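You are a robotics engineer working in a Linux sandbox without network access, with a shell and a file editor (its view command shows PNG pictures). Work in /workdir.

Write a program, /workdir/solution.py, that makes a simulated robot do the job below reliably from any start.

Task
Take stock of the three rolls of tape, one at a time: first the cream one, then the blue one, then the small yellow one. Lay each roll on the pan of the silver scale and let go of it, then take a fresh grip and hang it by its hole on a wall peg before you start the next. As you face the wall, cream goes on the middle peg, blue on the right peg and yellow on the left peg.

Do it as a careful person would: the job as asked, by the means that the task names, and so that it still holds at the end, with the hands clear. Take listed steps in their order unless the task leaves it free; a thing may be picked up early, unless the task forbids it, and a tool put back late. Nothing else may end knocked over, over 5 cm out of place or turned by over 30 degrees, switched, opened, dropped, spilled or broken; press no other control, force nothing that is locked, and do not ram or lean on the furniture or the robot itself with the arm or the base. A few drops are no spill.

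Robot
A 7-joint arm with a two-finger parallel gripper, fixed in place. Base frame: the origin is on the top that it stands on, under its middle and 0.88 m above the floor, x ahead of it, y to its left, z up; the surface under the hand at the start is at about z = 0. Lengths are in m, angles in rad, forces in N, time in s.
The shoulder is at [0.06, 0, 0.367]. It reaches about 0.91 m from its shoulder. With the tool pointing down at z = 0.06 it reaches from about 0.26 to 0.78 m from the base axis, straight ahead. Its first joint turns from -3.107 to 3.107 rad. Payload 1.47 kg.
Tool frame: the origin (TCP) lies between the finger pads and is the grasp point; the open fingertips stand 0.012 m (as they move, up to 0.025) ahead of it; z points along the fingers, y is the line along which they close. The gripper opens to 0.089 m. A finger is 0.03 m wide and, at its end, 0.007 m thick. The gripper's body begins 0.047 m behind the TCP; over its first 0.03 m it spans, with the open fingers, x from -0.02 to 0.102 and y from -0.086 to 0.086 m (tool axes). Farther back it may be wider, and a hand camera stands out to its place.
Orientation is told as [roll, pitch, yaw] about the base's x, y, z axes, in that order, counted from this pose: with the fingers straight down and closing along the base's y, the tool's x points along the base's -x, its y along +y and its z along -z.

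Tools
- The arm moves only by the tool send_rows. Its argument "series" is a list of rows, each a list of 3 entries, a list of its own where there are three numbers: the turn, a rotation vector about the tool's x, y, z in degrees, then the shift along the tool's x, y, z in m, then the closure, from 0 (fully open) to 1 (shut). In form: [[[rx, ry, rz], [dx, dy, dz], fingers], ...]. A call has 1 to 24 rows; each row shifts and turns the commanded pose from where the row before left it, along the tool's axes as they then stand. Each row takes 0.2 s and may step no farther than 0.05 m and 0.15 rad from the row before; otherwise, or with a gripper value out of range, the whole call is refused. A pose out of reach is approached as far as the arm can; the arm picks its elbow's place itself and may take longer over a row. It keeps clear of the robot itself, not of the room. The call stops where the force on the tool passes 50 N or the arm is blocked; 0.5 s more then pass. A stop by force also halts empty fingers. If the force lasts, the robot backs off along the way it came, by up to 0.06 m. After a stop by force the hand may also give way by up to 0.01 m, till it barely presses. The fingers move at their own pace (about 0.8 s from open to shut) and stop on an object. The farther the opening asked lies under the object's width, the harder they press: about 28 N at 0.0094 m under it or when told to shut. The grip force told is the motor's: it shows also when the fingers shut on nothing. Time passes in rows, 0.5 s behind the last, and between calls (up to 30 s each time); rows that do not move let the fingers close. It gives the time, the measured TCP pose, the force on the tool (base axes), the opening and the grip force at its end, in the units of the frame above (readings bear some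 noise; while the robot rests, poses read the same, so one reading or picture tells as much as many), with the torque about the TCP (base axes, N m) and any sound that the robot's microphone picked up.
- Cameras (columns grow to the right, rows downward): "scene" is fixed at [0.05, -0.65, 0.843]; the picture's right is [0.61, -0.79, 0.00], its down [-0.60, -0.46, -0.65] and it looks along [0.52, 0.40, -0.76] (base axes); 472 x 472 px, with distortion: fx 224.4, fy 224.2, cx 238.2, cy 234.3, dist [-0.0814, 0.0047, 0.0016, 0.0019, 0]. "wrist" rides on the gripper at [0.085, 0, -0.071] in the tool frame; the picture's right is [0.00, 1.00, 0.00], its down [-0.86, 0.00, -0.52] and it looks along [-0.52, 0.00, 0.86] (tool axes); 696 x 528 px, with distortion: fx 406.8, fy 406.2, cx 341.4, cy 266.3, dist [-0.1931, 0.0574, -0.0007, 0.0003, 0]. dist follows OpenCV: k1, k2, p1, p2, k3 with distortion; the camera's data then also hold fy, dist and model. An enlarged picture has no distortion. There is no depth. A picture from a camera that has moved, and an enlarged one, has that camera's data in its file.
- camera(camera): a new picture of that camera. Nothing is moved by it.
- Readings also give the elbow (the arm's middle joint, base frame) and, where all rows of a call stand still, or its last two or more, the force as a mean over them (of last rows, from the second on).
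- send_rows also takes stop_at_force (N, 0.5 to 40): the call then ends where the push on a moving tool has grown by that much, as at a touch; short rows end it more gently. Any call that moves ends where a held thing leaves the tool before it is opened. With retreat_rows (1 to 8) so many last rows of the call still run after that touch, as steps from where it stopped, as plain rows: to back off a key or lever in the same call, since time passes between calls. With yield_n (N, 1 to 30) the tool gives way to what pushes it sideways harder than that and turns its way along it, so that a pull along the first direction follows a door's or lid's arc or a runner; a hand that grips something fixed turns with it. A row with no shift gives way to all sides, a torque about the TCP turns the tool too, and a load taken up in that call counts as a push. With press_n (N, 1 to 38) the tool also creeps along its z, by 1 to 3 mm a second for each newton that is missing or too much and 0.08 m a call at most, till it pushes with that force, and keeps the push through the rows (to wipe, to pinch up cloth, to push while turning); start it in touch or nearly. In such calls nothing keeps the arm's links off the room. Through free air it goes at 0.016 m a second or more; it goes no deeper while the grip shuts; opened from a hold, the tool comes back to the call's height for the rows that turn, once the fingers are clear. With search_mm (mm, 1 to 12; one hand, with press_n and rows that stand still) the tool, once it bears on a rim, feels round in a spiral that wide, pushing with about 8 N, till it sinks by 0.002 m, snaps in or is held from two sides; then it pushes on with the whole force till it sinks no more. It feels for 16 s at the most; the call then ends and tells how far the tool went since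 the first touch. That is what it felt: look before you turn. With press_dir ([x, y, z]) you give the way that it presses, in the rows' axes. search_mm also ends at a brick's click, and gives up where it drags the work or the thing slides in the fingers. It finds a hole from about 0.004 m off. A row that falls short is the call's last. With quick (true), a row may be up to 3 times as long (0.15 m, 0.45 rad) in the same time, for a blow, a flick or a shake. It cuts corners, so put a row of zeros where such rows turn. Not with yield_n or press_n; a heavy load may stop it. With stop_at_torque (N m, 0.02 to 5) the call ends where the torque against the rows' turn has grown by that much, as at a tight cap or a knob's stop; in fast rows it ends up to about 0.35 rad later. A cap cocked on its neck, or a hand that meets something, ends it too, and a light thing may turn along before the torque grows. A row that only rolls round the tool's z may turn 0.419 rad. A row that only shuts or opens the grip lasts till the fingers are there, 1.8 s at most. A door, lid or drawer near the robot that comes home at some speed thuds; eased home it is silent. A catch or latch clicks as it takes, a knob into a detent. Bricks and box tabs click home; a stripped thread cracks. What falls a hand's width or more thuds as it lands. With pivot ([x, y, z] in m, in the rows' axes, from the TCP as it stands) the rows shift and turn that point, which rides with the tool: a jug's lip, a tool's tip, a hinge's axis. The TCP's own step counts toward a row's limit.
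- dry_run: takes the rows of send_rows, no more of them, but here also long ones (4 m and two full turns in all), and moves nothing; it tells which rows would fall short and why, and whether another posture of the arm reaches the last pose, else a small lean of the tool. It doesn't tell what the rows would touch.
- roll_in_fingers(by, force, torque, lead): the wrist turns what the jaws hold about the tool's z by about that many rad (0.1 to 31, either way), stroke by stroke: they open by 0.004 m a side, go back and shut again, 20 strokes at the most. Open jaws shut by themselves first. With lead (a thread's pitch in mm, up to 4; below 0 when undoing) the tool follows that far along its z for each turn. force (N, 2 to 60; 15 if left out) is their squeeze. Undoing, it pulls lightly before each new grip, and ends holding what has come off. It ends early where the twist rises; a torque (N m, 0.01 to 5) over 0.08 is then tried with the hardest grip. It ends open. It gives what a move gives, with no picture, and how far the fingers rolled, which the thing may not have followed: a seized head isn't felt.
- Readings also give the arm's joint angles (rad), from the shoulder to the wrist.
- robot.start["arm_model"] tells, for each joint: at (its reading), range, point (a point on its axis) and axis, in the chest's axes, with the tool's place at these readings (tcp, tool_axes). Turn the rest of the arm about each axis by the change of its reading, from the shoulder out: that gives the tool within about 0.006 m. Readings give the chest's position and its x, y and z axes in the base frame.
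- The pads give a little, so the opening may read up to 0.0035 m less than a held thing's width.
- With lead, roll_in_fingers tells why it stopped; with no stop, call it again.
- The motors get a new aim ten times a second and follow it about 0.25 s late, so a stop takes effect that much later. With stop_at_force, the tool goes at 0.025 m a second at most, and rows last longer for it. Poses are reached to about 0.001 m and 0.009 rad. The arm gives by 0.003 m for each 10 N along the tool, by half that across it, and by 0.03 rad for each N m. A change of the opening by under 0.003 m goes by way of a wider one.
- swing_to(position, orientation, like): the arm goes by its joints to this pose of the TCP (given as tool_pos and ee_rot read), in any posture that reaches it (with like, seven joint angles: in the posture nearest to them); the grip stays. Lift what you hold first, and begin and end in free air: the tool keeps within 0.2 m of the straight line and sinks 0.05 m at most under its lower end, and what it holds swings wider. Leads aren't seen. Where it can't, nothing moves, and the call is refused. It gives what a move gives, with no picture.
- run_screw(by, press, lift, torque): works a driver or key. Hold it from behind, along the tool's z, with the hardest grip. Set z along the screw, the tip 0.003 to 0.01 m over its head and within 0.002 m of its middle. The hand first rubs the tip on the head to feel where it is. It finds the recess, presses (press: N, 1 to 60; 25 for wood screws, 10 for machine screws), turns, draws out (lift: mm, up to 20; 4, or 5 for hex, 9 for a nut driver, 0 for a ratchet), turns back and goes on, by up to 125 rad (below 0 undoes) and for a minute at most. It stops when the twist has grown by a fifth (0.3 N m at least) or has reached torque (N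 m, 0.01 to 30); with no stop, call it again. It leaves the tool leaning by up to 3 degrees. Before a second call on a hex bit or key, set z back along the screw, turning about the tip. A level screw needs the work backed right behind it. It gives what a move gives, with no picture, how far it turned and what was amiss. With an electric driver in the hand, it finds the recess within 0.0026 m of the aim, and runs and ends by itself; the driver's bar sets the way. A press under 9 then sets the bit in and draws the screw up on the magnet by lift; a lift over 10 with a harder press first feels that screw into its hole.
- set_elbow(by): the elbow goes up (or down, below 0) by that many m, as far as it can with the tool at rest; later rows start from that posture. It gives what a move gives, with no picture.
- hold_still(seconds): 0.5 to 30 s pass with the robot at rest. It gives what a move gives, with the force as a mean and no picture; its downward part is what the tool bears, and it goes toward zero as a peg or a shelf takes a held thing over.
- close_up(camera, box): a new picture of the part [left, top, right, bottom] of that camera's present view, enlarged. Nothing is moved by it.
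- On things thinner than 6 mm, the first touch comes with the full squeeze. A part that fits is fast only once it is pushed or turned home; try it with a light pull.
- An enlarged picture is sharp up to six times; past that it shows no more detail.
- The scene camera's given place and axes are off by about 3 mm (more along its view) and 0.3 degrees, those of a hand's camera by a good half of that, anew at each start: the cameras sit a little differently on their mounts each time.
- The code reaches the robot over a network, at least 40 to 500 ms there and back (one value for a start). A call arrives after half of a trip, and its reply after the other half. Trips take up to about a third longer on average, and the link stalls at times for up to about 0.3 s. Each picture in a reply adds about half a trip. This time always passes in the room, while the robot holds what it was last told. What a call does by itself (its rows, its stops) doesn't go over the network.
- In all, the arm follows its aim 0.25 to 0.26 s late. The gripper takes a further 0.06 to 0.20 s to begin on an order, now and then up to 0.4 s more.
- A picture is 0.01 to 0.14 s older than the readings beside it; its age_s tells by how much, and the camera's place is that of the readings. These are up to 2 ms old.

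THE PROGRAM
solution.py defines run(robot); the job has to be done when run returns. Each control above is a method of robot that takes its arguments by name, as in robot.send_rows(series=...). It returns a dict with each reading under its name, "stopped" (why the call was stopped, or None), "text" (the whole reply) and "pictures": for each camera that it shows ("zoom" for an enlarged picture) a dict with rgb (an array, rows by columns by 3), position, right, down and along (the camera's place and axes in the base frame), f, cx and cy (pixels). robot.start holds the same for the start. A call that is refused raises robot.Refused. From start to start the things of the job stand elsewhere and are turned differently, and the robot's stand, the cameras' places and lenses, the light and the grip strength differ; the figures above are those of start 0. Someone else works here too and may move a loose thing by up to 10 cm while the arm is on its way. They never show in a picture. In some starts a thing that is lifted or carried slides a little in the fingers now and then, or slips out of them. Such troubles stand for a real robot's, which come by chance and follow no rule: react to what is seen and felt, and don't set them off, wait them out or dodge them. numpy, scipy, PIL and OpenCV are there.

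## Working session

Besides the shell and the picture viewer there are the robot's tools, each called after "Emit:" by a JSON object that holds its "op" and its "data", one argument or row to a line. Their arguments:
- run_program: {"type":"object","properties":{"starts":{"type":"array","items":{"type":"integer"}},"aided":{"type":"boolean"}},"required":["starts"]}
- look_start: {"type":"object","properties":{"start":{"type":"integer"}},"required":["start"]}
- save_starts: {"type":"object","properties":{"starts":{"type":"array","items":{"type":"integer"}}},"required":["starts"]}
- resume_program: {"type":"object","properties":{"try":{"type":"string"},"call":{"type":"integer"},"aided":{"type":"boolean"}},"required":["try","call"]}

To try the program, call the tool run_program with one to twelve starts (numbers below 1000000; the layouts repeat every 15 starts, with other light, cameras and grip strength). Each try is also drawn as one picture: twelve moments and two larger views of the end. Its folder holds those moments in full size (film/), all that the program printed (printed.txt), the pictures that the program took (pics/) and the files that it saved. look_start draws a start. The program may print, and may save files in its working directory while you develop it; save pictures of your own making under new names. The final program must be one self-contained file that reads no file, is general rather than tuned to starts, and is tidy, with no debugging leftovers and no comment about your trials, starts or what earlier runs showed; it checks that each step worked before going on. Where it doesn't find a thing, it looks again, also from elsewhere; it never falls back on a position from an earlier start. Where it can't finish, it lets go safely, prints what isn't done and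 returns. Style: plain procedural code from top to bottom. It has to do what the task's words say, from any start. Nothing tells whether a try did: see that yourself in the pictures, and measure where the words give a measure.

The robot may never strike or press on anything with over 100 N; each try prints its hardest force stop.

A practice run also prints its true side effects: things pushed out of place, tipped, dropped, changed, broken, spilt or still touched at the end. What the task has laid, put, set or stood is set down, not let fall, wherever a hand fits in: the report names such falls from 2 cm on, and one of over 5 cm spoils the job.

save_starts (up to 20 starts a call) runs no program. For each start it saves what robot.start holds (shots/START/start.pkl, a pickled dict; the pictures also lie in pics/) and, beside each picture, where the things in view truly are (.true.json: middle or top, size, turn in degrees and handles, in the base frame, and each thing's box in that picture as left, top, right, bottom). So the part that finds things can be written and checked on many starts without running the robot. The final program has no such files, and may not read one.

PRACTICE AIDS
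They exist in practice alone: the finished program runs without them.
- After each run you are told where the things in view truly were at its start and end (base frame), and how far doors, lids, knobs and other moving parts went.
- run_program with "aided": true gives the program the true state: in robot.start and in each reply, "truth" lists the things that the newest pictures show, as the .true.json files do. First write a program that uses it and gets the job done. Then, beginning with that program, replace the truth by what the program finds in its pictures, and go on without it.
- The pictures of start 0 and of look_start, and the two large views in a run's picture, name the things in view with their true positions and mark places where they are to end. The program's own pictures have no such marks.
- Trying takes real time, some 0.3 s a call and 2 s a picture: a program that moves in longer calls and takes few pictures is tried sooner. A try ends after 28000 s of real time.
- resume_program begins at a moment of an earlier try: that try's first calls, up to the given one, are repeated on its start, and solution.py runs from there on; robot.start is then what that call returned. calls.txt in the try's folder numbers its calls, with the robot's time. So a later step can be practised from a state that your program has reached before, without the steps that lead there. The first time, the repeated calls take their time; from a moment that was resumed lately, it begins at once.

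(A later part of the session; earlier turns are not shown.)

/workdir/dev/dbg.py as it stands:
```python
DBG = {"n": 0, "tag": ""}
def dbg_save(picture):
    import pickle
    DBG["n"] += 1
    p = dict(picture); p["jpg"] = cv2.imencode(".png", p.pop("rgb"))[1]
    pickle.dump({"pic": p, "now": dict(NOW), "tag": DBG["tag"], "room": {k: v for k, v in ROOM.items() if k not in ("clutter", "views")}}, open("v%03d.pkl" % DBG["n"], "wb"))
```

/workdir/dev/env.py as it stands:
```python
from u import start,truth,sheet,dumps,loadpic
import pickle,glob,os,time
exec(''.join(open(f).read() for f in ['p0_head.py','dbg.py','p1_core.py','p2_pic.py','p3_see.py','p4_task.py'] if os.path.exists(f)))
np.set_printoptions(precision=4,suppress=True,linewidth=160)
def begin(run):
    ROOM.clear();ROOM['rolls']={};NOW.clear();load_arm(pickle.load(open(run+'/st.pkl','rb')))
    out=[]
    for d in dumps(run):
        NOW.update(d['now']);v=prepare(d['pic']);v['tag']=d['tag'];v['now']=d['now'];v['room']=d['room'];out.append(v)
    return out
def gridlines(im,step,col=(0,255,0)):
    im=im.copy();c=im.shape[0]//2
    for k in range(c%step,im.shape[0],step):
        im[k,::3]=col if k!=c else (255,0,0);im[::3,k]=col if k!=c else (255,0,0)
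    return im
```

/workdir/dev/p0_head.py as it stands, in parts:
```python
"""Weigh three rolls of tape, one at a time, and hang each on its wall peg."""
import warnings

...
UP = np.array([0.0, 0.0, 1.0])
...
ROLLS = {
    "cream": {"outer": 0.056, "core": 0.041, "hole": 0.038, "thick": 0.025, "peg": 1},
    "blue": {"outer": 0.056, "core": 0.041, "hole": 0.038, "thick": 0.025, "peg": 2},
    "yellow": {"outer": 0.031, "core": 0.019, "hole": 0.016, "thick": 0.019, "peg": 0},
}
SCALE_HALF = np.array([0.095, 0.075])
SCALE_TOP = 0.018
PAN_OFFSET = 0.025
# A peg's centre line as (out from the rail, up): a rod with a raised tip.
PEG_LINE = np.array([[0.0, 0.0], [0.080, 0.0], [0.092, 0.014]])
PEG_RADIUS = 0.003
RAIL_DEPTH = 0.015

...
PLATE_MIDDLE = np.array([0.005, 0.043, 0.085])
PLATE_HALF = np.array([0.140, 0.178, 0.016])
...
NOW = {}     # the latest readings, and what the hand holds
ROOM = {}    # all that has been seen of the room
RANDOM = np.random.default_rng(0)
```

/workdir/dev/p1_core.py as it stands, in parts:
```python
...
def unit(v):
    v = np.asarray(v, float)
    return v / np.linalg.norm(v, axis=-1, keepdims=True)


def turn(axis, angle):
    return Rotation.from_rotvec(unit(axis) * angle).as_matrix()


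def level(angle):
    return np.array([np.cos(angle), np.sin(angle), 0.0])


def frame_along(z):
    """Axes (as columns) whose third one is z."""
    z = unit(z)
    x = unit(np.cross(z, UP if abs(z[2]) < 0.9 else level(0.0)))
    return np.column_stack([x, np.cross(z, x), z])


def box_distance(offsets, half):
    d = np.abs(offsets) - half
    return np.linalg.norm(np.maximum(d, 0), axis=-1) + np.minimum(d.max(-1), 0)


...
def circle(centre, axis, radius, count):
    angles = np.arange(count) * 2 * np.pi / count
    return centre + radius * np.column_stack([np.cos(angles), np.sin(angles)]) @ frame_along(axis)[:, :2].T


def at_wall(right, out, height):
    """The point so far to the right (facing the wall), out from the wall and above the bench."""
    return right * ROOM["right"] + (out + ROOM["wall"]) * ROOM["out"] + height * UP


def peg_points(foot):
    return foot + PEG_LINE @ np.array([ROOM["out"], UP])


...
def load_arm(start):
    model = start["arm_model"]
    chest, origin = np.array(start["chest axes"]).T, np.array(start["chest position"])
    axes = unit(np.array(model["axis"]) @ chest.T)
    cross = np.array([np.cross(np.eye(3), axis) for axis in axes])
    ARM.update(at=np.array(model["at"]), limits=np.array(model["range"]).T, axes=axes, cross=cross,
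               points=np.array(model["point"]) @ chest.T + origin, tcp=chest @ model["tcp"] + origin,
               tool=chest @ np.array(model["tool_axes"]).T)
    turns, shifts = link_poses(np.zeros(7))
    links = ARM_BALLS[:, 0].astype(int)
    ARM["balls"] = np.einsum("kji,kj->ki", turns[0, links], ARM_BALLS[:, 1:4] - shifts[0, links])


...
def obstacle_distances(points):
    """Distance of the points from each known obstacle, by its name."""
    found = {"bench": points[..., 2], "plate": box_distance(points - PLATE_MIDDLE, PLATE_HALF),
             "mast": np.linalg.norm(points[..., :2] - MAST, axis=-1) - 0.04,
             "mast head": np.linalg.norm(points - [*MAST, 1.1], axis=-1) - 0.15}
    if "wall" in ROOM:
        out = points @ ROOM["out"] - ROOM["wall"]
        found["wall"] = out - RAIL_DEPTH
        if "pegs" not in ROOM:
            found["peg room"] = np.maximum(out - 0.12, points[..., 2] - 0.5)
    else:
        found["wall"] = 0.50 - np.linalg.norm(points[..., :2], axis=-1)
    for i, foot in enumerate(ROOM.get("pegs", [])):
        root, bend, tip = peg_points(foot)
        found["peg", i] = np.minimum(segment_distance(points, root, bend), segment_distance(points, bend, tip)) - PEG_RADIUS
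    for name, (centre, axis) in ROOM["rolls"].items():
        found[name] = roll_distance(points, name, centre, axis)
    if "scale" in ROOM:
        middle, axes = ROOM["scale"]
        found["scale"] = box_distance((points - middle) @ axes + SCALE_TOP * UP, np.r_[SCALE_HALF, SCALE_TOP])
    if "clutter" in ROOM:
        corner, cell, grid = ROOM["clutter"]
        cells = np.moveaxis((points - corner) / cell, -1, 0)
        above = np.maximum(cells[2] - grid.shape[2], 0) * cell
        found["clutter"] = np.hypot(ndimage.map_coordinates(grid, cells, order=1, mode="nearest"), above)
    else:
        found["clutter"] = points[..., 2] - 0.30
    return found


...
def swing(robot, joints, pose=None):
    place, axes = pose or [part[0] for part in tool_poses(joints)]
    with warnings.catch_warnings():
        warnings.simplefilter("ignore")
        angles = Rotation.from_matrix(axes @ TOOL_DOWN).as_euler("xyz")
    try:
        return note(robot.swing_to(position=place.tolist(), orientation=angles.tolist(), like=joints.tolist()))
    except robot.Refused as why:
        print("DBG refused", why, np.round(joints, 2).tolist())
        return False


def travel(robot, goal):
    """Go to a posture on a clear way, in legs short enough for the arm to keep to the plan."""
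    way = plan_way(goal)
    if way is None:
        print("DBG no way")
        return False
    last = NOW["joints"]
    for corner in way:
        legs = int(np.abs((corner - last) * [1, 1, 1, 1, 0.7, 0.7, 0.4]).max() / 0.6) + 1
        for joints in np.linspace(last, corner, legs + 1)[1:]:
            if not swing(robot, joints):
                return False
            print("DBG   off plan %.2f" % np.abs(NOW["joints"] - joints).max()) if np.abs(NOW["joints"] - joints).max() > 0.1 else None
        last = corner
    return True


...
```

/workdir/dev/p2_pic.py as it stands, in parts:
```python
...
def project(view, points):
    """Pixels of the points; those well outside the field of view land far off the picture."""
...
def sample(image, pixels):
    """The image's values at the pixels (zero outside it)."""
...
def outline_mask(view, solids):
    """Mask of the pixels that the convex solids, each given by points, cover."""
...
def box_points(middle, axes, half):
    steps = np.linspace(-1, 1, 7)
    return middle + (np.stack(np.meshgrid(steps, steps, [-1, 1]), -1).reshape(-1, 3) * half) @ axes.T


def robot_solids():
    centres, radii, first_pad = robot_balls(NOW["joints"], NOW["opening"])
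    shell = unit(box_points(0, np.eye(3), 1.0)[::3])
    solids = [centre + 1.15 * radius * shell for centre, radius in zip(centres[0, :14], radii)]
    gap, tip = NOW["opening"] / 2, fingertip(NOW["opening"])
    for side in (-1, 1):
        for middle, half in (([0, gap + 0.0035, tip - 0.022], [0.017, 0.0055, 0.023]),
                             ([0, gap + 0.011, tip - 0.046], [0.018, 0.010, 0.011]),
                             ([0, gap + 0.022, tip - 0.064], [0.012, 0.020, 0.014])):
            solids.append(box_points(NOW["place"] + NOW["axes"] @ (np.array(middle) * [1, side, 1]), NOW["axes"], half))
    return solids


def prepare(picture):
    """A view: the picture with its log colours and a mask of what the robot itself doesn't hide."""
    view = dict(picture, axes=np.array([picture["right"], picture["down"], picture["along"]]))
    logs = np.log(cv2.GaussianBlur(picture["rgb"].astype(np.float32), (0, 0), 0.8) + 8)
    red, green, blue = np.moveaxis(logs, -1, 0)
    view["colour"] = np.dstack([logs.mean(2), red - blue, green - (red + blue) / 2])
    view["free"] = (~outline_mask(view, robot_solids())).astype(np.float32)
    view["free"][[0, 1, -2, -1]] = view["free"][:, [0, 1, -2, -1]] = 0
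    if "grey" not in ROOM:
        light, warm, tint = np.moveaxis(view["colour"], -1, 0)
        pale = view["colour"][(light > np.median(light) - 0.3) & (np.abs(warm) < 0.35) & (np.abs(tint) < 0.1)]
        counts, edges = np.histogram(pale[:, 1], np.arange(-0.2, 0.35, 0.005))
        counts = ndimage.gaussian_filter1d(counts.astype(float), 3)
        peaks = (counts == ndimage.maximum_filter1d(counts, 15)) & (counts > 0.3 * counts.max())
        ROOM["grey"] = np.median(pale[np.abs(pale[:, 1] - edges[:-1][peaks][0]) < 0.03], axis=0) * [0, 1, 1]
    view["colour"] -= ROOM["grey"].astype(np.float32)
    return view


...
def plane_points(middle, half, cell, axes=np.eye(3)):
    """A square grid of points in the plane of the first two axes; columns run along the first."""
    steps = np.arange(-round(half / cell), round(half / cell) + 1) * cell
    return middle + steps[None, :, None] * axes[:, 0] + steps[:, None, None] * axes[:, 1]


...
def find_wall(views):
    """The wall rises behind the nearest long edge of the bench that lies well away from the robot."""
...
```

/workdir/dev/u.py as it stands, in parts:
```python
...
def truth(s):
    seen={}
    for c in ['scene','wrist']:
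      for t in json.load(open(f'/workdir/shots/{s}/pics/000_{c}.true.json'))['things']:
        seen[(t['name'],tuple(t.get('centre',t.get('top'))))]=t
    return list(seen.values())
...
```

View /tmp/a.png

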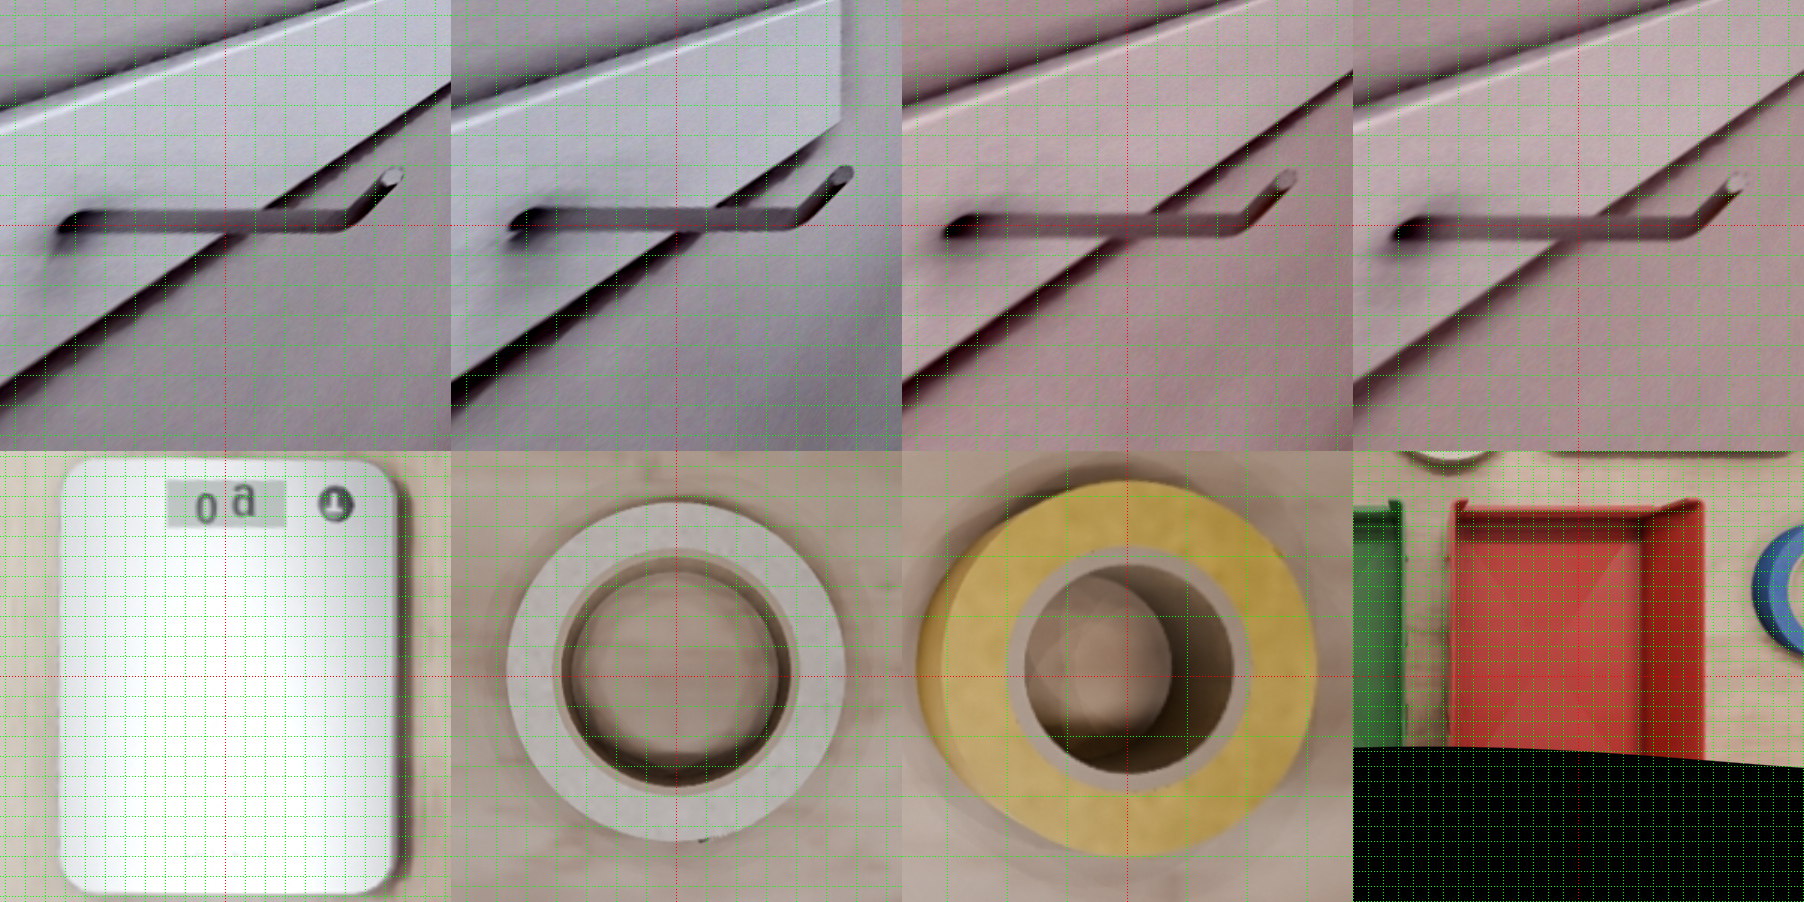

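```bash
cd /workdir/dev; python3 - <<'EOF'
s=open('p0_head.py').read()
s=s.replace('"core": 0.019, "hole": 0.016','"core": 0.0205, "hole": 0.0175').replace('[0.095, 0.075]','[0.108, 0.084]').replace('PAN_OFFSET = 0.025','PAN_OFFSET = 0.018')
s=s.replace('[[0.0, 0.0], [0.080, 0.0], [0.092, 0.014]]','[[0.0, 0.0], [0.090, 0.0], [0.106, 0.016]]').replace('RAIL_DEPTH = 0.015','RAIL_DEPTH = 0.010\nBIN_HEIGHT = 0.10\nCLUTTER_HEIGHT = 0.30')
open('p0_head.py','w').write(s)
s=open('p1_core.py').read()
s=s.replace('points[..., 2] - 0.30','points[..., 2] - CLUTTER_HEIGHT')
open('p1_core.py','w').write(s)
s=open('p2_pic.py').read()
s=s.replace('''    gap, tip = NOW["opening"] / 2''','''    solids.append(box_points(PLATE_MIDDLE, np.eye(3), PLATE_HALF + 0.003))
    gap, tip = NOW["opening"] / 2''')
open('p2_pic.py','w').write(s)
EOF
cat > p3_see.py <<'EOF'

# ---------------------------------------------------------------- fitting shapes to pictures

def best_fit(score, spread, rounds=12, count=250):
    """The offsets from zero that maximise score(offsets, blur), by ever narrower random search; and their score."""
    middle, spread = np.zeros(len(spread)), np.array(spread, float)
    cloud = np.diag(spread)
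    for i in range(rounds):
        trials = middle + RANDOM.normal(size=(count, len(spread))) @ cloud
        trials[0] = middle
        best = trials[np.argsort(-score(trials, max(0.0, 1 - 2 * i / rounds)))[:count // 10]]
        cloud = np.linalg.cholesky(np.cov(np.vstack([best, middle]).T) + np.diag((0.01 * spread) ** 2 + 1e-14)).T * 1.1
        middle = best[:8].mean(0)
    return middle, score(middle[None], 0.0)[0]


def correlate(image, kernel):
    return cv2.filter2D(image.astype(np.float32), -1, kernel.astype(np.float32), borderType=cv2.BORDER_CONSTANT)


# ---------------------------------------------------------------- the pegs

def peg_samples():
    """Points along a peg from its foot, and the peg's direction at each."""
    root, bend, tip = peg_points(np.zeros(3))
    points = np.vstack([np.linspace(root, bend, 12)[1:], np.linspace(bend, tip, 7)[1:-1]])
    return points, np.array([unit(bend - root)] * 11 + [unit(tip - bend)] * 5)


def dark_line(view, points, across):
    """How much darker each point is than both its neighbours across, and whether all three are in view."""
    layers = np.dstack([view["colour"][..., 0], view["free"]])
    middle, left, right = (sample(layers, project(view, points + side * across)) for side in (0, -1, 1))
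    seen = np.minimum(left[..., 1], right[..., 1]) > 0.99
    return np.clip(np.minimum(left[..., 0], right[..., 0]) - middle[..., 0], -0.02, 0.08) * seen, seen


def fit_peg(views, foot):
    """The peg's foot, refined on the views, and how plainly the peg shows there."""
    points, directions = peg_samples()

    def score(shifts, blur):
        darkness, count = 0, 0
        for view in views:
            across = unit(np.cross(directions, foot + points - view["position"])) * (0.0045 + 0.003 * blur)
            dark, seen = dark_line(view, foot + points + shifts[:, None], across)
            darkness, count = darkness + dark.sum(1), count + seen.sum(1)
        return darkness / np.maximum(count, 2 * len(points))

    shift, plainness = best_fit(score, [0.006, 0.006, 0.006])
    return foot + shift, plainness


def find_pegs(views):
    """The feet of three pegs that stand in a level row on the wall, from left to right; or None."""
    cell = 0.0025
    grid = at_wall(np.arange(-0.95, 0.95, cell)[None, :, None], RAIL_DEPTH, np.arange(0.25, 0.6, cell)[:, None, None])
    darkness, count = 0, 0
    points = peg_samples()[0][:11:2]
    for view in views:
        for point in points:
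            dark, seen = dark_line(view, grid + point, 0.007 * ROOM["right"])
            darkness, count = darkness + dark, count + seen
    plain = ndimage.gaussian_filter(darkness / np.maximum(count, 2 * len(points)), 0.7)
    peaks = np.argwhere((plain == ndimage.maximum_filter(plain, (15, 31))) & (plain > 0.008))
    peaks = sorted(peaks, key=lambda peak: -plain[tuple(peak)])[:8]
    fits = sorted((fit_peg(views, grid[tuple(peak)]) for peak in peaks), key=lambda fit: fit[0] @ ROOM["right"])
    dbg("peg fits", [(np.round(f, 4).tolist(), round(float(p), 3)) for f, p in fits])  # DBG
    rows = [row for row in itertools.combinations(fits, 3) if min(plainness for _, plainness in row) > 0.015
            and np.linalg.norm(row[0][0] + row[2][0] - 2 * row[1][0]) < 0.02 and abs(row[0][0][2] - row[2][0][2]) < 0.012
            and np.linalg.norm(row[0][0] - row[1][0]) > 0.1]
    if not rows:
        return None
    return [foot for foot, _ in max(rows, key=lambda row: min(plainness for _, plainness in row))]


# ---------------------------------------------------------------- the rolls

def tape_likeness(colour, name):
    """From 0 to 1: how much the colours look like this roll's tape."""
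    light, warm, tint = np.moveaxis(colour, -1, 0)
    if name == "blue":
        return np.clip((-warm - 0.15) / 0.15, 0, 1) * (tint < 0.15)
    if name == "yellow":
        return np.clip((warm - 0.28) / 0.12, 0, 1) * np.clip((tint - 0.04) / 0.04, 0, 1) * (tint < 0.5 * warm)
    return np.clip((0.20 - warm) / 0.10, 0, 1) * (warm > -0.08) * (np.abs(tint) < 0.08) * (light > 4.2)


def roll_score(views, name, centres, axes, blur=0.0):
    """From 0 to 1: how well the views show the roll's near face, with its three rims, at each pose."""
    size = ROLLS[name]
    radii = np.array([size["outer"], size["core"], size["hole"]])
    first = unit(np.cross(axes, frame_along(axes[0])[:, 0]))
    angles = np.arange(48)[:, None] * np.pi / 24
    spokes = first[:, None] * np.cos(angles) + np.cross(axes, first)[:, None] * np.sin(angles)
    total, count = 0, 0
    for view in views:
        towards = view["position"] - centres
        faces = centres + axes * np.sign((axes * towards).sum(1, keepdims=True)) * size["thick"] / 2
        reach = max(0.0008, 1.0 * np.linalg.norm(towards[0]) / view["f"]) + 0.002 * blur
        rings = np.r_[radii + reach, radii - reach, (size["outer"] + size["core"]) / 2]
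        pixels = project(view, faces[:, None, None] + rings[:, None, None] * spokes[:, None])
        colour, free = sample(view["colour"], pixels), sample(view["free"], pixels) > 0.99
        step = np.linalg.norm((colour[:, :3] - colour[:, 3:6]) * [1, 1.5, 1.5], axis=-1)
        seen = free[:, :3] & free[:, 3:6]
        tape = tape_likeness(colour[:, 6], name)
        edges = step / (step + 0.12) * [[1.0], [1.3], [0.7]] * seen
        total = total + (edges * (0.3 + 0.7 * tape[:, None])).sum((1, 2))
        count = count + seen.sum((1, 2))
    return total / np.maximum(count, 60)


def fit_roll(views, name, centre, axis, shifts, tilts=()):
    """Refine a roll's pose; shifts and tilts are the directions in which it is uncertain, by their lengths."""
    shifts, tilts = np.array(shifts), np.array(tilts).reshape(-1, 3)

    def poses(offsets):
        turns = Rotation.from_rotvec(offsets[:, len(shifts):] @ tilts)
        return centre + offsets[:, :len(shifts)] @ shifts, turns.apply(np.array(axis))

    offsets, score = best_fit(lambda trials, blur: roll_score(views, name, *poses(trials), blur),
                              np.ones(len(shifts) + len(tilts)), rounds=10 + 2 * len(tilts), count=120 + 80 * len(tilts))
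    centres, axes = poses(offsets[None])
    return centres[0], axes[0], score


def flat_roll_spots(view, name, floor, middle, half):
    """The likeliest centres, within a square, of this roll if it lies flat on a floor of that height."""
    size, cell = ROLLS[name], 0.002
    grid = plane_points(np.r_[middle[:2], floor + size["thick"]], half + size["outer"], cell)
    pixels = project(view, grid)
    colour = sample(view["colour"], pixels)
    free = ndimage.binary_erosion(sample(view["free"], pixels) > 0.99, iterations=2)
    slope_y, slope_x = np.gradient(cv2.GaussianBlur(colour, (0, 0), 0.7) * [1, 1.5, 1.5], axis=(0, 1))
    weight = free / ((slope_x ** 2 + slope_y ** 2).sum(2) + 0.02 ** 2)
    spot = plane_points(np.zeros(3), size["outer"] + 0.004, cell)
    radius, angle = np.hypot(spot[..., 0], spot[..., 1]), np.arctan2(spot[..., 1], spot[..., 0])
    rims = sum(np.exp(-((radius - r) / 0.0018) ** 2) / r for r in (size["outer"], (size["core"] + size["hole"]) / 2))
    face = (radius > size["core"] + 0.002) & (radius < size["outer"] - 0.002)
    roundness = (correlate((slope_x ** 2 - slope_y ** 2).sum(2) * weight, rims * np.cos(2 * angle))
                 + correlate((2 * slope_x * slope_y).sum(2) * weight, rims * np.sin(2 * angle))) / rims.sum()
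    score = roundness * correlate(tape_likeness(colour, name) * free, face / face.sum())
    peaks = np.argwhere((score == ndimage.maximum_filter(score, 15)) & (score > 0.08))
    return [grid[tuple(peak)] - size["thick"] / 2 * UP for peak in sorted(peaks, key=lambda peak: -score[tuple(peak)])[:2]]


def find_flat_roll(views, name, middle, half):
    """Centre and score of the roll where it lies flat, on the bench or on the scale; or None."""
    fits = []
    for view in views:
        for floor in (0.0, SCALE_TOP):
            for spot in flat_roll_spots(view, name, floor, middle, half):
                if floor == floor_at(spot) and all(np.linalg.norm(spot - centre) > 0.008 for centre, _ in fits):
                    centre, _, score = fit_roll(views, name, spot, UP, 0.002 * np.eye(3)[:2])
                    fits.append((centre, score))
    return max(fits, key=lambda fit: fit[1], default=None)


# ---------------------------------------------------------------- the scale

def floor_at(point):
    if "scale" not in ROOM:
        return 0.0
    middle, axes = ROOM["scale"]
    return SCALE_TOP if (np.abs((point - middle) @ axes)[:2] < SCALE_HALF).all() else 0.0


def roll_solid(name, centre, axis, extra):
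    size = ROLLS[name]
    return np.vstack([circle(centre + side * size["thick"] / 2 * axis, axis, size["outer"] + extra, 24) for side in (-1, 1)])


def steel_layers(view):
    """Per pixel: +1 for bare grey, -1 for wood or paint, 0 where a roll or the robot hides the view; and the mask."""
    hiding = [roll_solid(name, *pose, 0.003) for name, pose in view["rolls"].items()]
    free = view["free"] * ~outline_mask(view, hiding)
    light, warm, tint = np.moveaxis(view["colour"], -1, 0)
    grey = np.minimum((0.07 - warm) / 0.07, np.minimum(warm + 0.28, 0.09 - np.abs(tint)) / 0.03)
    return np.dstack([np.clip(grey, -1, 1) * free, free]).astype(np.float32)


def fit_scale(views, middle, angle, spread):
    """The scale's middle and the angle of its length, refined on its outline; and the outline's contrast (up to 2)."""
    steps = np.linspace(-0.75, 0.75, 14)
    normals = np.repeat([[1, 0], [-1, 0], [0, 1], [0, -1]], len(steps), axis=0)
    outline = (normals + np.tile(steps, 4)[:, None] * np.abs(normals[:, ::-1])) * SCALE_HALF
    layers = [steel_layers(view) for view in views]

    def score(trials, blur):
        turns = Rotation.from_rotvec((angle + trials[:, 2:]) * UP).as_matrix()[:, :, :2]
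        total, count = 0, 0
        for view, layer in zip(views, layers):
            for reach in (0.003 + 0.006 * blur, 0.009 + 0.012 * blur):
                inside, outside = (sample(layer, project(view, middle + trials[:, None] * [1, 1, 0] + (
                    outline + side * reach * normals) @ turns.transpose(0, 2, 1))) for side in (-1, 1))
                seen = np.minimum(inside[..., 1], outside[..., 1]) > 0.99
                total, count = total + ((inside[..., 0] - outside[..., 0]) * seen).sum(1), count + seen.sum(1)
        return total / np.maximum(count, len(outline))

    offsets, contrast = best_fit(score, [spread, spread, 6 * spread])
    return middle + offsets * [1, 1, 0], angle + offsets[2], contrast


def find_scale(views, middle, half):
    """The middle of the scale's top within a square, the angle of its length, and its contrast."""
    cell = 0.005
    grid = plane_points(np.r_[middle[:2], SCALE_TOP], half + 0.15, cell)
    summed = sum(sample(steel_layers(view), project(view, grid)) for view in views)
    grey = summed[..., 0] / np.maximum(summed[..., 1], 1)
    if "wall" in ROOM:
        grey *= grid @ ROOM["out"] > ROOM["wall"]
    spot, scores = plane_points(np.zeros(3), 0.16, cell), []
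    angles = np.radians(np.arange(0, 180, 5))
    for angle in angles:
        edge = box_distance((spot @ turn(UP, angle))[..., :2], SCALE_HALF)
        inside, around = edge < -0.003, (edge > 0.003) & (edge < 0.02)
        scores.append(correlate(grey, inside / inside.sum() - around / around.sum()))
    k, row, column = np.unravel_index(np.argmax(scores), np.shape(scores))
    return fit_scale(views, grid[row, column], angles[k], 0.005)


def display_marks(views, middle, angle):
    """How much dark print the end of the scale in this direction shows, or None if it is hidden."""
    along, across = np.meshgrid(np.arange(0.070, 0.102, 0.001), np.arange(-0.072, 0.072, 0.001))
    strip = middle + along[..., None] * level(angle) + across[..., None] * level(angle + np.pi / 2)
    marks = []
    for view in views:
        pixels = project(view, strip)
        light, seen = sample(view["colour"], pixels)[..., 0], sample(steel_layers(view), pixels)[..., 1] > 0.99
        if seen.mean() > 0.9:
            light = np.where(seen, light, np.median(light))
            marks.append(np.clip(ndimage.grey_closing(light, 23) - light - 0.05, 0, 0.3)[seen].mean())
    return max(marks, default=None)

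EOF
sed -i 's/^import warnings/import itertools\nimport warnings/' p0_head.py
cat >> dbg.py <<'EOF'
def dbg(*a):
    with open("log.txt", "a") as f:
        print(*a, file=f)
EOF
python3 - <<'EOF'
import re
s=open('/workdir/dev/p1_core.py').read()
s=s.replace('print("DBG refused", why, np.round(joints, 2).tolist())','dbg("refused", why, np.round(joints, 2).tolist())  # DBG').replace('print("DBG no way")','dbg("no way")  # DBG')
open('/workdir/dev/p1_core.py','w').write(s)
s=open('/workdir/dev/p2_pic.py').read()
s=s.replace('''    if "grey" not in ROOM:''','''    view["rolls"] = dict(ROOM["rolls"])
    if NOW["held"]:
        name, centre, axis = NOW["held"]
        view["rolls"][name] = (NOW["place"] + NOW["axes"] @ centre, NOW["axes"] @ axis)
    if "grey" not in ROOM:''')
open('/workdir/dev/p2_pic.py','w').write(s)
EOF
cat > t5.py <<'EOF'
from env import *
import env
env.dbg=lambda *a: print('    ',*a) if 0 else None
for s in (0,5,8,13,25,49):
    V=begin(f'../runs/007_start{s}')
    T=truth(s%15)+truth(s%15+15)+truth(s%15+30)
    A=[v for v in V if v['tag']=='around']
    find_wall(A);t0=time.time()
    tp=lambda n:np.array([t for t in T if n in t['name']][0]['top'])
    for tags in (['around'],['wall'],['wall','peg']):
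        pg=find_pegs([v for v in V if v['tag'] in tags])
        print(s,tags,pg and [np.round((p+.05*ROOM['out']+.003*UP-tp(n))@np.c_[ROOM['right'],ROOM['out'],UP]*1000,1).tolist() for p,n in zip(pg,['left','middle w','right'])],'%.1fs'%(time.time()-t0))
    t0=time.time()
    m,a,c=find_scale(A,np.zeros(3),.8)
    mk=[display_marks(A,m,a+k) for k in(0,np.pi)]
    print('  scale',m,np.degrees(a).round(1),'%.2f'%c,mk,'pan err',(m-PAN_OFFSET*level(a+np.pi*np.argmax([x or 0 for x in mk]))-tp('pan'))*1000,'%.1fs'%(time.time()-t0))
    for n in ROLLS:
        t0=time.time();f=find_flat_roll(A,n,np.zeros(3),.85)
        C=np.array([t['centre'] for t in T if 'tape' in t['name']])
        print('  ',n,f and (f[0],'%.2f'%f[1],(f[0]-C[np.linalg.norm(C-f[0],axis=1).argmin()])*1000),'%.1fs'%(time.time()-t0))
EOF
python3 t5.py
```

```text
0 ['around'] None 0.6s
0 ['wall'] [[-0.9, 1.0, -1.2], [-0.2, -2.7, 0.2], [-1.2, -14.9, 0.5]] 1.0s
0 ['wall', 'peg'] [[-0.6, -2.9, -0.5], [-0.2, -2.7, 0.2], [-1.2, -14.8, 0.5]] 1.9s
  scale [ 0.1591 -0.4625  0.018 ] 90.2 1.85 [np.float32(0.00011978328), np.float32(0.0642847)] pan err [-0.993 -1.482  0.   ] 0.5s
   cream (array([ 0.1877, -0.2608,  0.0125]), '0.66', array([-0.3403, -1.7981, -0.5   ])) 2.7s
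   blue (array([ 0.1285, -0.7457,  0.0125]), '0.83', array([ 0.5213, -1.6514, -0.5   ])) 2.5s
   yellow (array([ 0.0185, -0.2048,  0.0095]), '0.61', array([-0.4891, -2.7686, -0.5   ])) 1.7s
5 ['around'] None 0.4s
5 ['wall'] None 0.8s
5 ['wall', 'peg'] None 1.5s
  scale [0.5584 0.1597 0.018 ] -0.2 1.64 [np.float32(0.05778375), np.float32(0.0022974573)] pan err [-0.6101 -0.2811  0.    ] 0.5s
   cream (array([0.3782, 0.2011, 0.0125]), '0.64', array([-0.7767,  1.0511, -0.5   ])) 2.3s
   blue (array([0.6846, 0.3611, 0.0125]), '0.83', array([-1.4026,  1.0624, -0.5   ])) 2.2s
   yellow (array([0.2302, 0.2495, 0.0095]), '0.71', array([-0.819 ,  1.4712, -0.5   ])) 1.9s
8 ['around'] None 0.8s
8 ['wall'] [[0.9, -8.2, 0.7], [1.0, -2.0, -0.5], [1.7, -8.3, -1.4]] 1.2s
8 ['wall', 'peg'] [[1.7, -0.7, 1.4], [0.4, -0.4, 0.8], [1.7, -7.3, -0.5]] 1.9s
  scale [ 0.2815 -0.0175  0.018 ] 0.2 1.59 [np.float32(0.0037982534), np.float32(0.050712343)] pan err [ 1.543  -1.3973  0.    ] 0.5s
   cream (array([0.5314, 0.0632, 0.0125]), '0.61', array([ 0.3691, -1.7724, -0.5   ])) 2.7s
   blue (array([ 0.2212, -0.2734,  0.0125]), '0.81', array([ 0.1874, -1.4288, -0.5   ])) 2.2s
   yellow (array([0.6566, 0.0163, 0.0095]), '0.68', array([-0.3937, -1.6763, -0.5   ])) 1.8s
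13 ['around'] None 0.4s
13 ['wall'] [[0.4, -4.4, 1.0], [1.2, -7.0, 0.3], [2.6, -11.7, -0.4]] 0.8s
13 ['wall', 'peg'] [[0.4, -4.6, 0.9], [0.9, -2.6, -0.4], [2.6, -3.0, -1.0]] 1.4s
  scale [0.2791 0.029  0.018 ] 0.8 1.23 [np.float32(0.0002205175), np.float32(0.04065282)] pan err [-0.8647 -2.7433  0.    ] 0.5s
   cream (array([ 0.5204, -0.0177,  0.0125]), '0.57', array([-1.6232, -2.6577, -0.5   ])) 2.4s
   blue (array([ 0.1269, -0.1845,  0.0125]), '0.83', array([-2.1085, -3.5428, -0.5   ])) 2.0s
   yellow (array([0.692 , 0.0084, 0.0095]), '0.65', array([-2.0306, -2.6236, -0.5   ])) 1.7s
25 ['around'] None 0.5s
25 ['wall'] [[1.1, -2.5, 1.9], [0.9, -2.4, 0.7], [1.6, 2.3, 0.3]] 0.9s
25 ['wall', 'peg'] [[0.9, -0.9, 1.6], [0.9, -1.0, 0.8], [1.4, 2.5, 0.7]] 1.6s
  scale [ 0.4719 -0.2486  0.018 ] 134.7 1.73 [np.float32(0.0024939787), np.float32(0.055610698)] pan err [-0.7419 -2.8418  0.    ] 0.5s
   cream (array([ 0.3424, -0.1097,  0.0125]), '0.59', array([ 0.4278, -1.6684, -0.5   ])) 2.3s
   blue (array([ 0.5691, -0.4612,  0.0125]), '0.80', array([ 0.0881, -1.1552, -0.5   ])) 2.2s
   yellow (array([ 0.1839, -0.1817,  0.0095]), '0.55', array([ 0.9426, -1.6772, -0.5   ])) 1.8s
49 ['around'] None 0.5s
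49 ['wall'] [[-0.8, -6.2, -0.1], [0.3, -1.0, -1.4], [2.0, 0.5, -2.1]] 1.0s
49 ['wall', 'peg'] [[0.4, -0.4, 1.6], [0.3, 0.4, 0.5], [2.1, 1.0, -1.6]] 1.6s
  scale [0.2577 0.0349 0.018 ] 44.9 1.67 [np.float32(0.0045398176), np.float32(0.050214704)] pan err [-1.4939  1.6457  0.    ] 0.5s
   cream (array([0.4156, 0.1324, 0.0125]), '0.69', array([ 0.5884,  0.3999, -0.5   ])) 2.6s
   blue (array([ 0.1438, -0.2051,  0.0125]), '0.86', array([-0.1595, -0.0595, -0.5   ])) 2.4s
   yellow (array([0.3461, 0.3097, 0.0095]), '0.66', array([ 1.0893, -0.3198, -0.5   ])) 1.9s
```

```bash
cd /workdir/dev; python3 - <<'EOF'
s=open('p3_see.py').read()
old=s[s.index('    def score(shifts, blur):\n        darkness, count = 0, 0'):s.index('def find_pegs')]
new='''    def score(feet, blur, part=slice(None)):
        darkness, count = 0, 0
        for view in views:
            across = unit(np.cross(directions, foot + points - view["position"])) * (0.0045 + 0.003 * blur)
            dark, seen = dark_line(view, points[part] + feet[:, None], across[part])
            darkness, count = darkness + dark.sum(1), count + seen.sum(1)
        return darkness / np.maximum(count, 2 * len(points[part]))

    foot = foot + best_fit(lambda shifts, blur: score(foot + shifts, blur), [0.004] * 3)[0]
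    slid = foot + np.arange(-0.03, 0.03, 0.001)[:, None] * ROOM["out"]
    foot = slid[np.argmax(score(slid, 0.0, slice(11, None)))]
    shift, plainness = best_fit(lambda shifts, blur: score(foot + shifts, 0.0), [0.0012] * 3, rounds=6)
    return foot + shift, plainness


'''
s=s.replace(old,new)
open('p3_see.py','w').write(s)
EOF
cat > t6.py <<'EOF'
from env import *
import env
env.dbg=lambda *a: print('    ',*a) if s==5 else None
for s in (0,5,8,13,25,49):
    V=begin(f'../runs/007_start{s}')
    T=truth(s%15)+truth(s%15+15)+truth(s%15+30)
    A=[v for v in V if v['tag']=='around']
    find_wall(A);t0=time.time()
    tp=lambda n:np.array([t for t in T if n in t['name']][0]['top'])
    for tags in (['wall'],['wall','peg'],['around','wall','peg']):
        pg=find_pegs([v for v in V if v['tag'] in tags])
        print(s,tags,pg and [np.round((p+.05*ROOM['out']+.003*UP-tp(n))@np.c_[ROOM['right'],ROOM['out'],UP]*1000,1).tolist() for p,n in zip(pg,['left','middle w','right'])],'%.1fs'%(time.time()-t0))
EOF
python3 t6.py
```

```text
0 ['wall'] None 0.6s
0 ['wall', 'peg'] None 2.0s
0 ['around', 'wall', 'peg'] None 4.6s
     peg fits [([0.2497, 0.582, 0.4403], 0.058), ([0.4504, 0.5818, 0.4401], 0.054), ([0.6501, 0.6047, 0.4063], 0.013), ([0.6509, 0.5815, 0.4552], 0.033)]
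5 ['wall'] None 0.6s
     peg fits [([0.1389, 0.551, 0.4928], 0.015), ([0.2495, 0.5822, 0.4401], 0.06), ([0.4503, 0.5822, 0.44], 0.056), ([0.6502, 0.6346, 0.4093], 0.032), ([0.6509, 0.5813, 0.4554], 0.033)]
5 ['wall', 'peg'] None 1.8s
     peg fits [([0.2495, 0.5823, 0.4401], 0.061), ([0.4503, 0.5822, 0.44], 0.056), ([0.6502, 0.6095, 0.4033], 0.012), ([0.6509, 0.5817, 0.4551], 0.033)]
5 ['around', 'wall', 'peg'] None 3.8s
8 ['wall'] None 0.8s
8 ['wall', 'peg'] [[1.7, -0.7, 1.5], [0.4, -0.4, 0.8], [1.6, -7.3, -0.4]] 1.8s
8 ['around', 'wall', 'peg'] [[1.7, -0.7, 1.4], [0.7, -1.1, 1.0], [-0.7, -6.3, 0.4]] 3.9s
13 ['wall'] [[-0.2, -0.9, 0.6], [1.2, -1.7, 0.4], [2.7, -14.8, 0.7]] 0.5s
13 ['wall', 'peg'] [[-0.2, -0.9, 0.6], [1.0, -2.3, -0.2], [2.5, -2.6, -0.6]] 1.4s
13 ['around', 'wall', 'peg'] [[-0.2, -0.8, 0.6], [1.0, -2.0, 0.1], [2.4, -2.1, -0.6]] 3.0s
25 ['wall'] [[0.9, -12.4, 1.8], [0.9, -2.4, 0.7], [1.5, 2.3, 0.3]] 0.8s
25 ['wall', 'peg'] [[1.0, -0.7, 1.9], [0.9, -1.0, 0.8], [1.4, 2.5, 0.6]] 2.3s
25 ['around', 'wall', 'peg'] [[1.0, -0.7, 1.9], [0.9, -1.0, 0.8], [1.4, 2.5, 0.6]] 4.5s
49 ['wall'] [[-0.9, -6.2, -0.1], [0.5, 0.4, -1.5], [2.0, 0.5, -2.1]] 1.0s
49 ['wall', 'peg'] [[-0.6, -1.2, 0.7], [0.4, 1.9, 0.6], [2.0, 1.0, -1.6]] 2.0s
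49 ['around', 'wall', 'peg'] [[-0.6, -1.3, 0.7], [0.5, 0.7, 0.7], [0.4, -1.5, -1.0]] 3.9s
```

```bash
cd /workdir/dev; python3 - <<'EOF'
s=open('p3_see.py').read()
old=s[s.index('def fit_peg'):s.index('# ---------------------------------------------------------------- the rolls')]
new='''def peg_feet(rows):
    """The three feet of each row of pegs, which is given as (right, out, height, spacing)."""
    right, out, height, spacing = np.moveaxis(np.asarray(rows)[..., None, None], -3, 0)
    return at_wall(right + spacing * np.array([[-1], [0], [1]]), out, height)


def peg_plainness(views, rows, blur=0.0, part=slice(None)):
    """How plainly each of the three pegs of each row shows in the views."""
    points, directions = (array[part] for array in peg_samples())
    points = peg_feet(rows)[:, :, None] + points
    darkness, count = 0, 0
    for view in views:
        across = unit(np.cross(directions, points[0] - view["position"])) * (0.0045 + 0.003 * blur)
        dark, seen = dark_line(view, points, across)
        darkness, count = darkness + dark.sum(2), count + seen.sum(2)
    return darkness / np.maximum(count, 2 * len(directions))


def fit_pegs(views, row):
    """The row of pegs refined on the views, or None unless all three show; the raised tips fix its depth."""
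    row = row + best_fit(lambda shifts, blur: peg_plainness(views, row + shifts, blur).sum(1), [0.003] * 4)[0]
    slid = row + np.arange(-0.03, 0.03, 0.001)[:, None] * [0, 1, 0, 0]
    row = slid[np.argmax(peg_plainness(views, slid, part=slice(11, None)).sum(1))]
    row = row + best_fit(lambda shifts, blur: peg_plainness(views, row + shifts).sum(1), [0.0012] * 4, rounds=6)[0]
    dbg("pegs", row.round(4), peg_plainness(views, [row]).round(3))  # DBG
    return row if peg_plainness(views, [row]).min() > 0.018 else None


def find_pegs(views):
    """Search the wall for three evenly spaced pegs in a level row."""
    cell = 0.0025
    rights, heights, gaps = np.arange(-1.0, 1.0, cell), np.arange(0.25, 0.6, cell), range(48, 130)
    grid = at_wall(rights[None, :, None], RAIL_DEPTH, heights[:, None, None])
    darkness, count = 0, 0
    points = peg_samples()[0][:11:2]
    for view in views:
        for point in points:
            dark, seen = dark_line(view, grid + point, 0.007 * ROOM["right"])
            darkness, count = darkness + dark, count + seen
    plain = np.sqrt(np.maximum(ndimage.gaussian_filter(darkness / np.maximum(count, 2 * len(points)), 0.8), 0))
    scores = np.array([plain * np.roll(plain, gap, 1) * np.roll(plain, -gap, 1) for gap in gaps])
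    k, i, j = np.unravel_index(np.argmax(scores), scores.shape)
    return fit_pegs(views, np.array([rights[j], RAIL_DEPTH, heights[i], gaps[k] * cell]))


'''
s=s.replace(old,new)
open('p3_see.py','w').write(s)
s=open('t6.py').read()
s=s.replace("if s==5 else None","").replace("        print(s,tags","        pg=pg is not None and list(peg_feet(pg))\n        print(s,tags").replace("(['wall'],['wall','peg'],['around','wall','peg'])","(['around'],['wall'],['wall','peg'])")
open('t6.py','w').write(s)
EOF
sed -i '/^import itertools/d' p0_head.py; python3 t6.py | paste - - | cut -c1-220
```

```text
     pegs [-0.1961  0.0073  0.4145  0.1511] [[0.001 0.003 0.   ]]	0 ['around'] False 0.9s
     pegs [0.4508 0.0048 0.4401 0.1997] [[0.057 0.053 0.027]]	0 ['wall'] [[0.1, -2.3, 0.1], [-0.2, -2.7, 0.1], [-0.5, -3.1, 0.1]] 1.5s
     pegs [0.4508 0.0048 0.4402 0.1998] [[0.06  0.053 0.027]]	0 ['wall', 'peg'] [[-0.1, -2.3, 0.2], [-0.2, -2.7, 0.2], [-0.4, -3.1, 0.2]] 2.5s
     pegs [ 0.1387 -0.0035  0.4293  0.1239] [[0.    0.008 0.015]]	5 ['around'] False 0.8s
     pegs [0.4511 0.0096 0.4401 0.2006] [[0.058 0.054 0.014]]	5 ['wall'] False 1.3s
     pegs [0.451  0.0092 0.4401 0.2006] [[0.06  0.056 0.014]]	5 ['wall', 'peg'] False 2.1s
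     pegs [-0.2479  0.0122  0.4406  0.1959] [[0.004 0.053 0.042]]	8 ['around'] False 0.6s
     pegs [-0.2478  0.0114  0.4407  0.1996] [[0.047 0.05  0.045]]	8 ['wall'] [[1.3, -1.6, 0.7], [0.9, -2.1, 0.7], [0.5, -2.7, 0.7]] 1.1s
     pegs [-0.2479  0.0119  0.4412  0.1994] [[0.058 0.052 0.051]]	8 ['wall', 'peg'] [[1.4, -1.0, 1.2], [0.8, -1.6, 1.2], [0.2, -2.1, 1.2]] 1.8s
     pegs [-0.1212  0.0462  0.446   0.1221] [[ 0.002  0.    -0.   ]]	13 ['around'] False 0.5s
     pegs [-0.2484  0.0129  0.4403  0.2014] [[0.056 0.052 0.047]]	13 ['wall'] [[-0.3, -1.2, 0.3], [1.0, -1.4, 0.3], [2.4, -1.6, 0.3]] 0.9s
     pegs [-0.2485  0.0126  0.44    0.2016] [[0.058 0.053 0.058]]	13 ['wall', 'peg'] [[-0.6, -1.5, 0.0], [1.0, -1.7, 0.0], [2.6, -1.9, 0.0]] 1.6s
     pegs [0.2722 0.0202 0.4112 0.2482] [[0.001 0.011 0.   ]]	25 ['around'] False 0.6s
     pegs [0.45   0.0063 0.4418 0.2002] [[0.051 0.05  0.052]]	25 ['wall'] [[0.9, -0.8, 1.8], [1.0, -1.0, 1.8], [1.8, -0.5, 1.8]] 1.0s
     pegs [0.4498 0.0069 0.4411 0.2005] [[0.052 0.052 0.06 ]]	25 ['wall', 'peg'] [[0.4, -0.2, 1.1], [0.7, -0.4, 1.1], [1.8, 0.2, 1.1]] 1.6s
     pegs [-0.239   0.0142  0.4475  0.1934] [[0.022 0.036 0.049]]	49 ['around'] [[17.4, 2.8, 7.5], [10.7, 3.3, 7.5], [3.9, 2.4, 7.5]] 0.5s
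     pegs [-0.2493  0.0118  0.4383  0.2021] [[0.057 0.054 0.068]]	49 ['wall'] [[-1.6, 0.4, -1.7], [0.4, 0.9, -1.7], [2.5, -0.0, -1.7]] 1.0s
     pegs [-0.2498  0.0123  0.4402  0.2009] [[0.064 0.057 0.059]]	49 ['wall', 'peg'] [[-0.9, 1.0, 0.2], [-0.0, 1.4, 0.2], [0.8, 0.5, 0.2]] 1.7s
```

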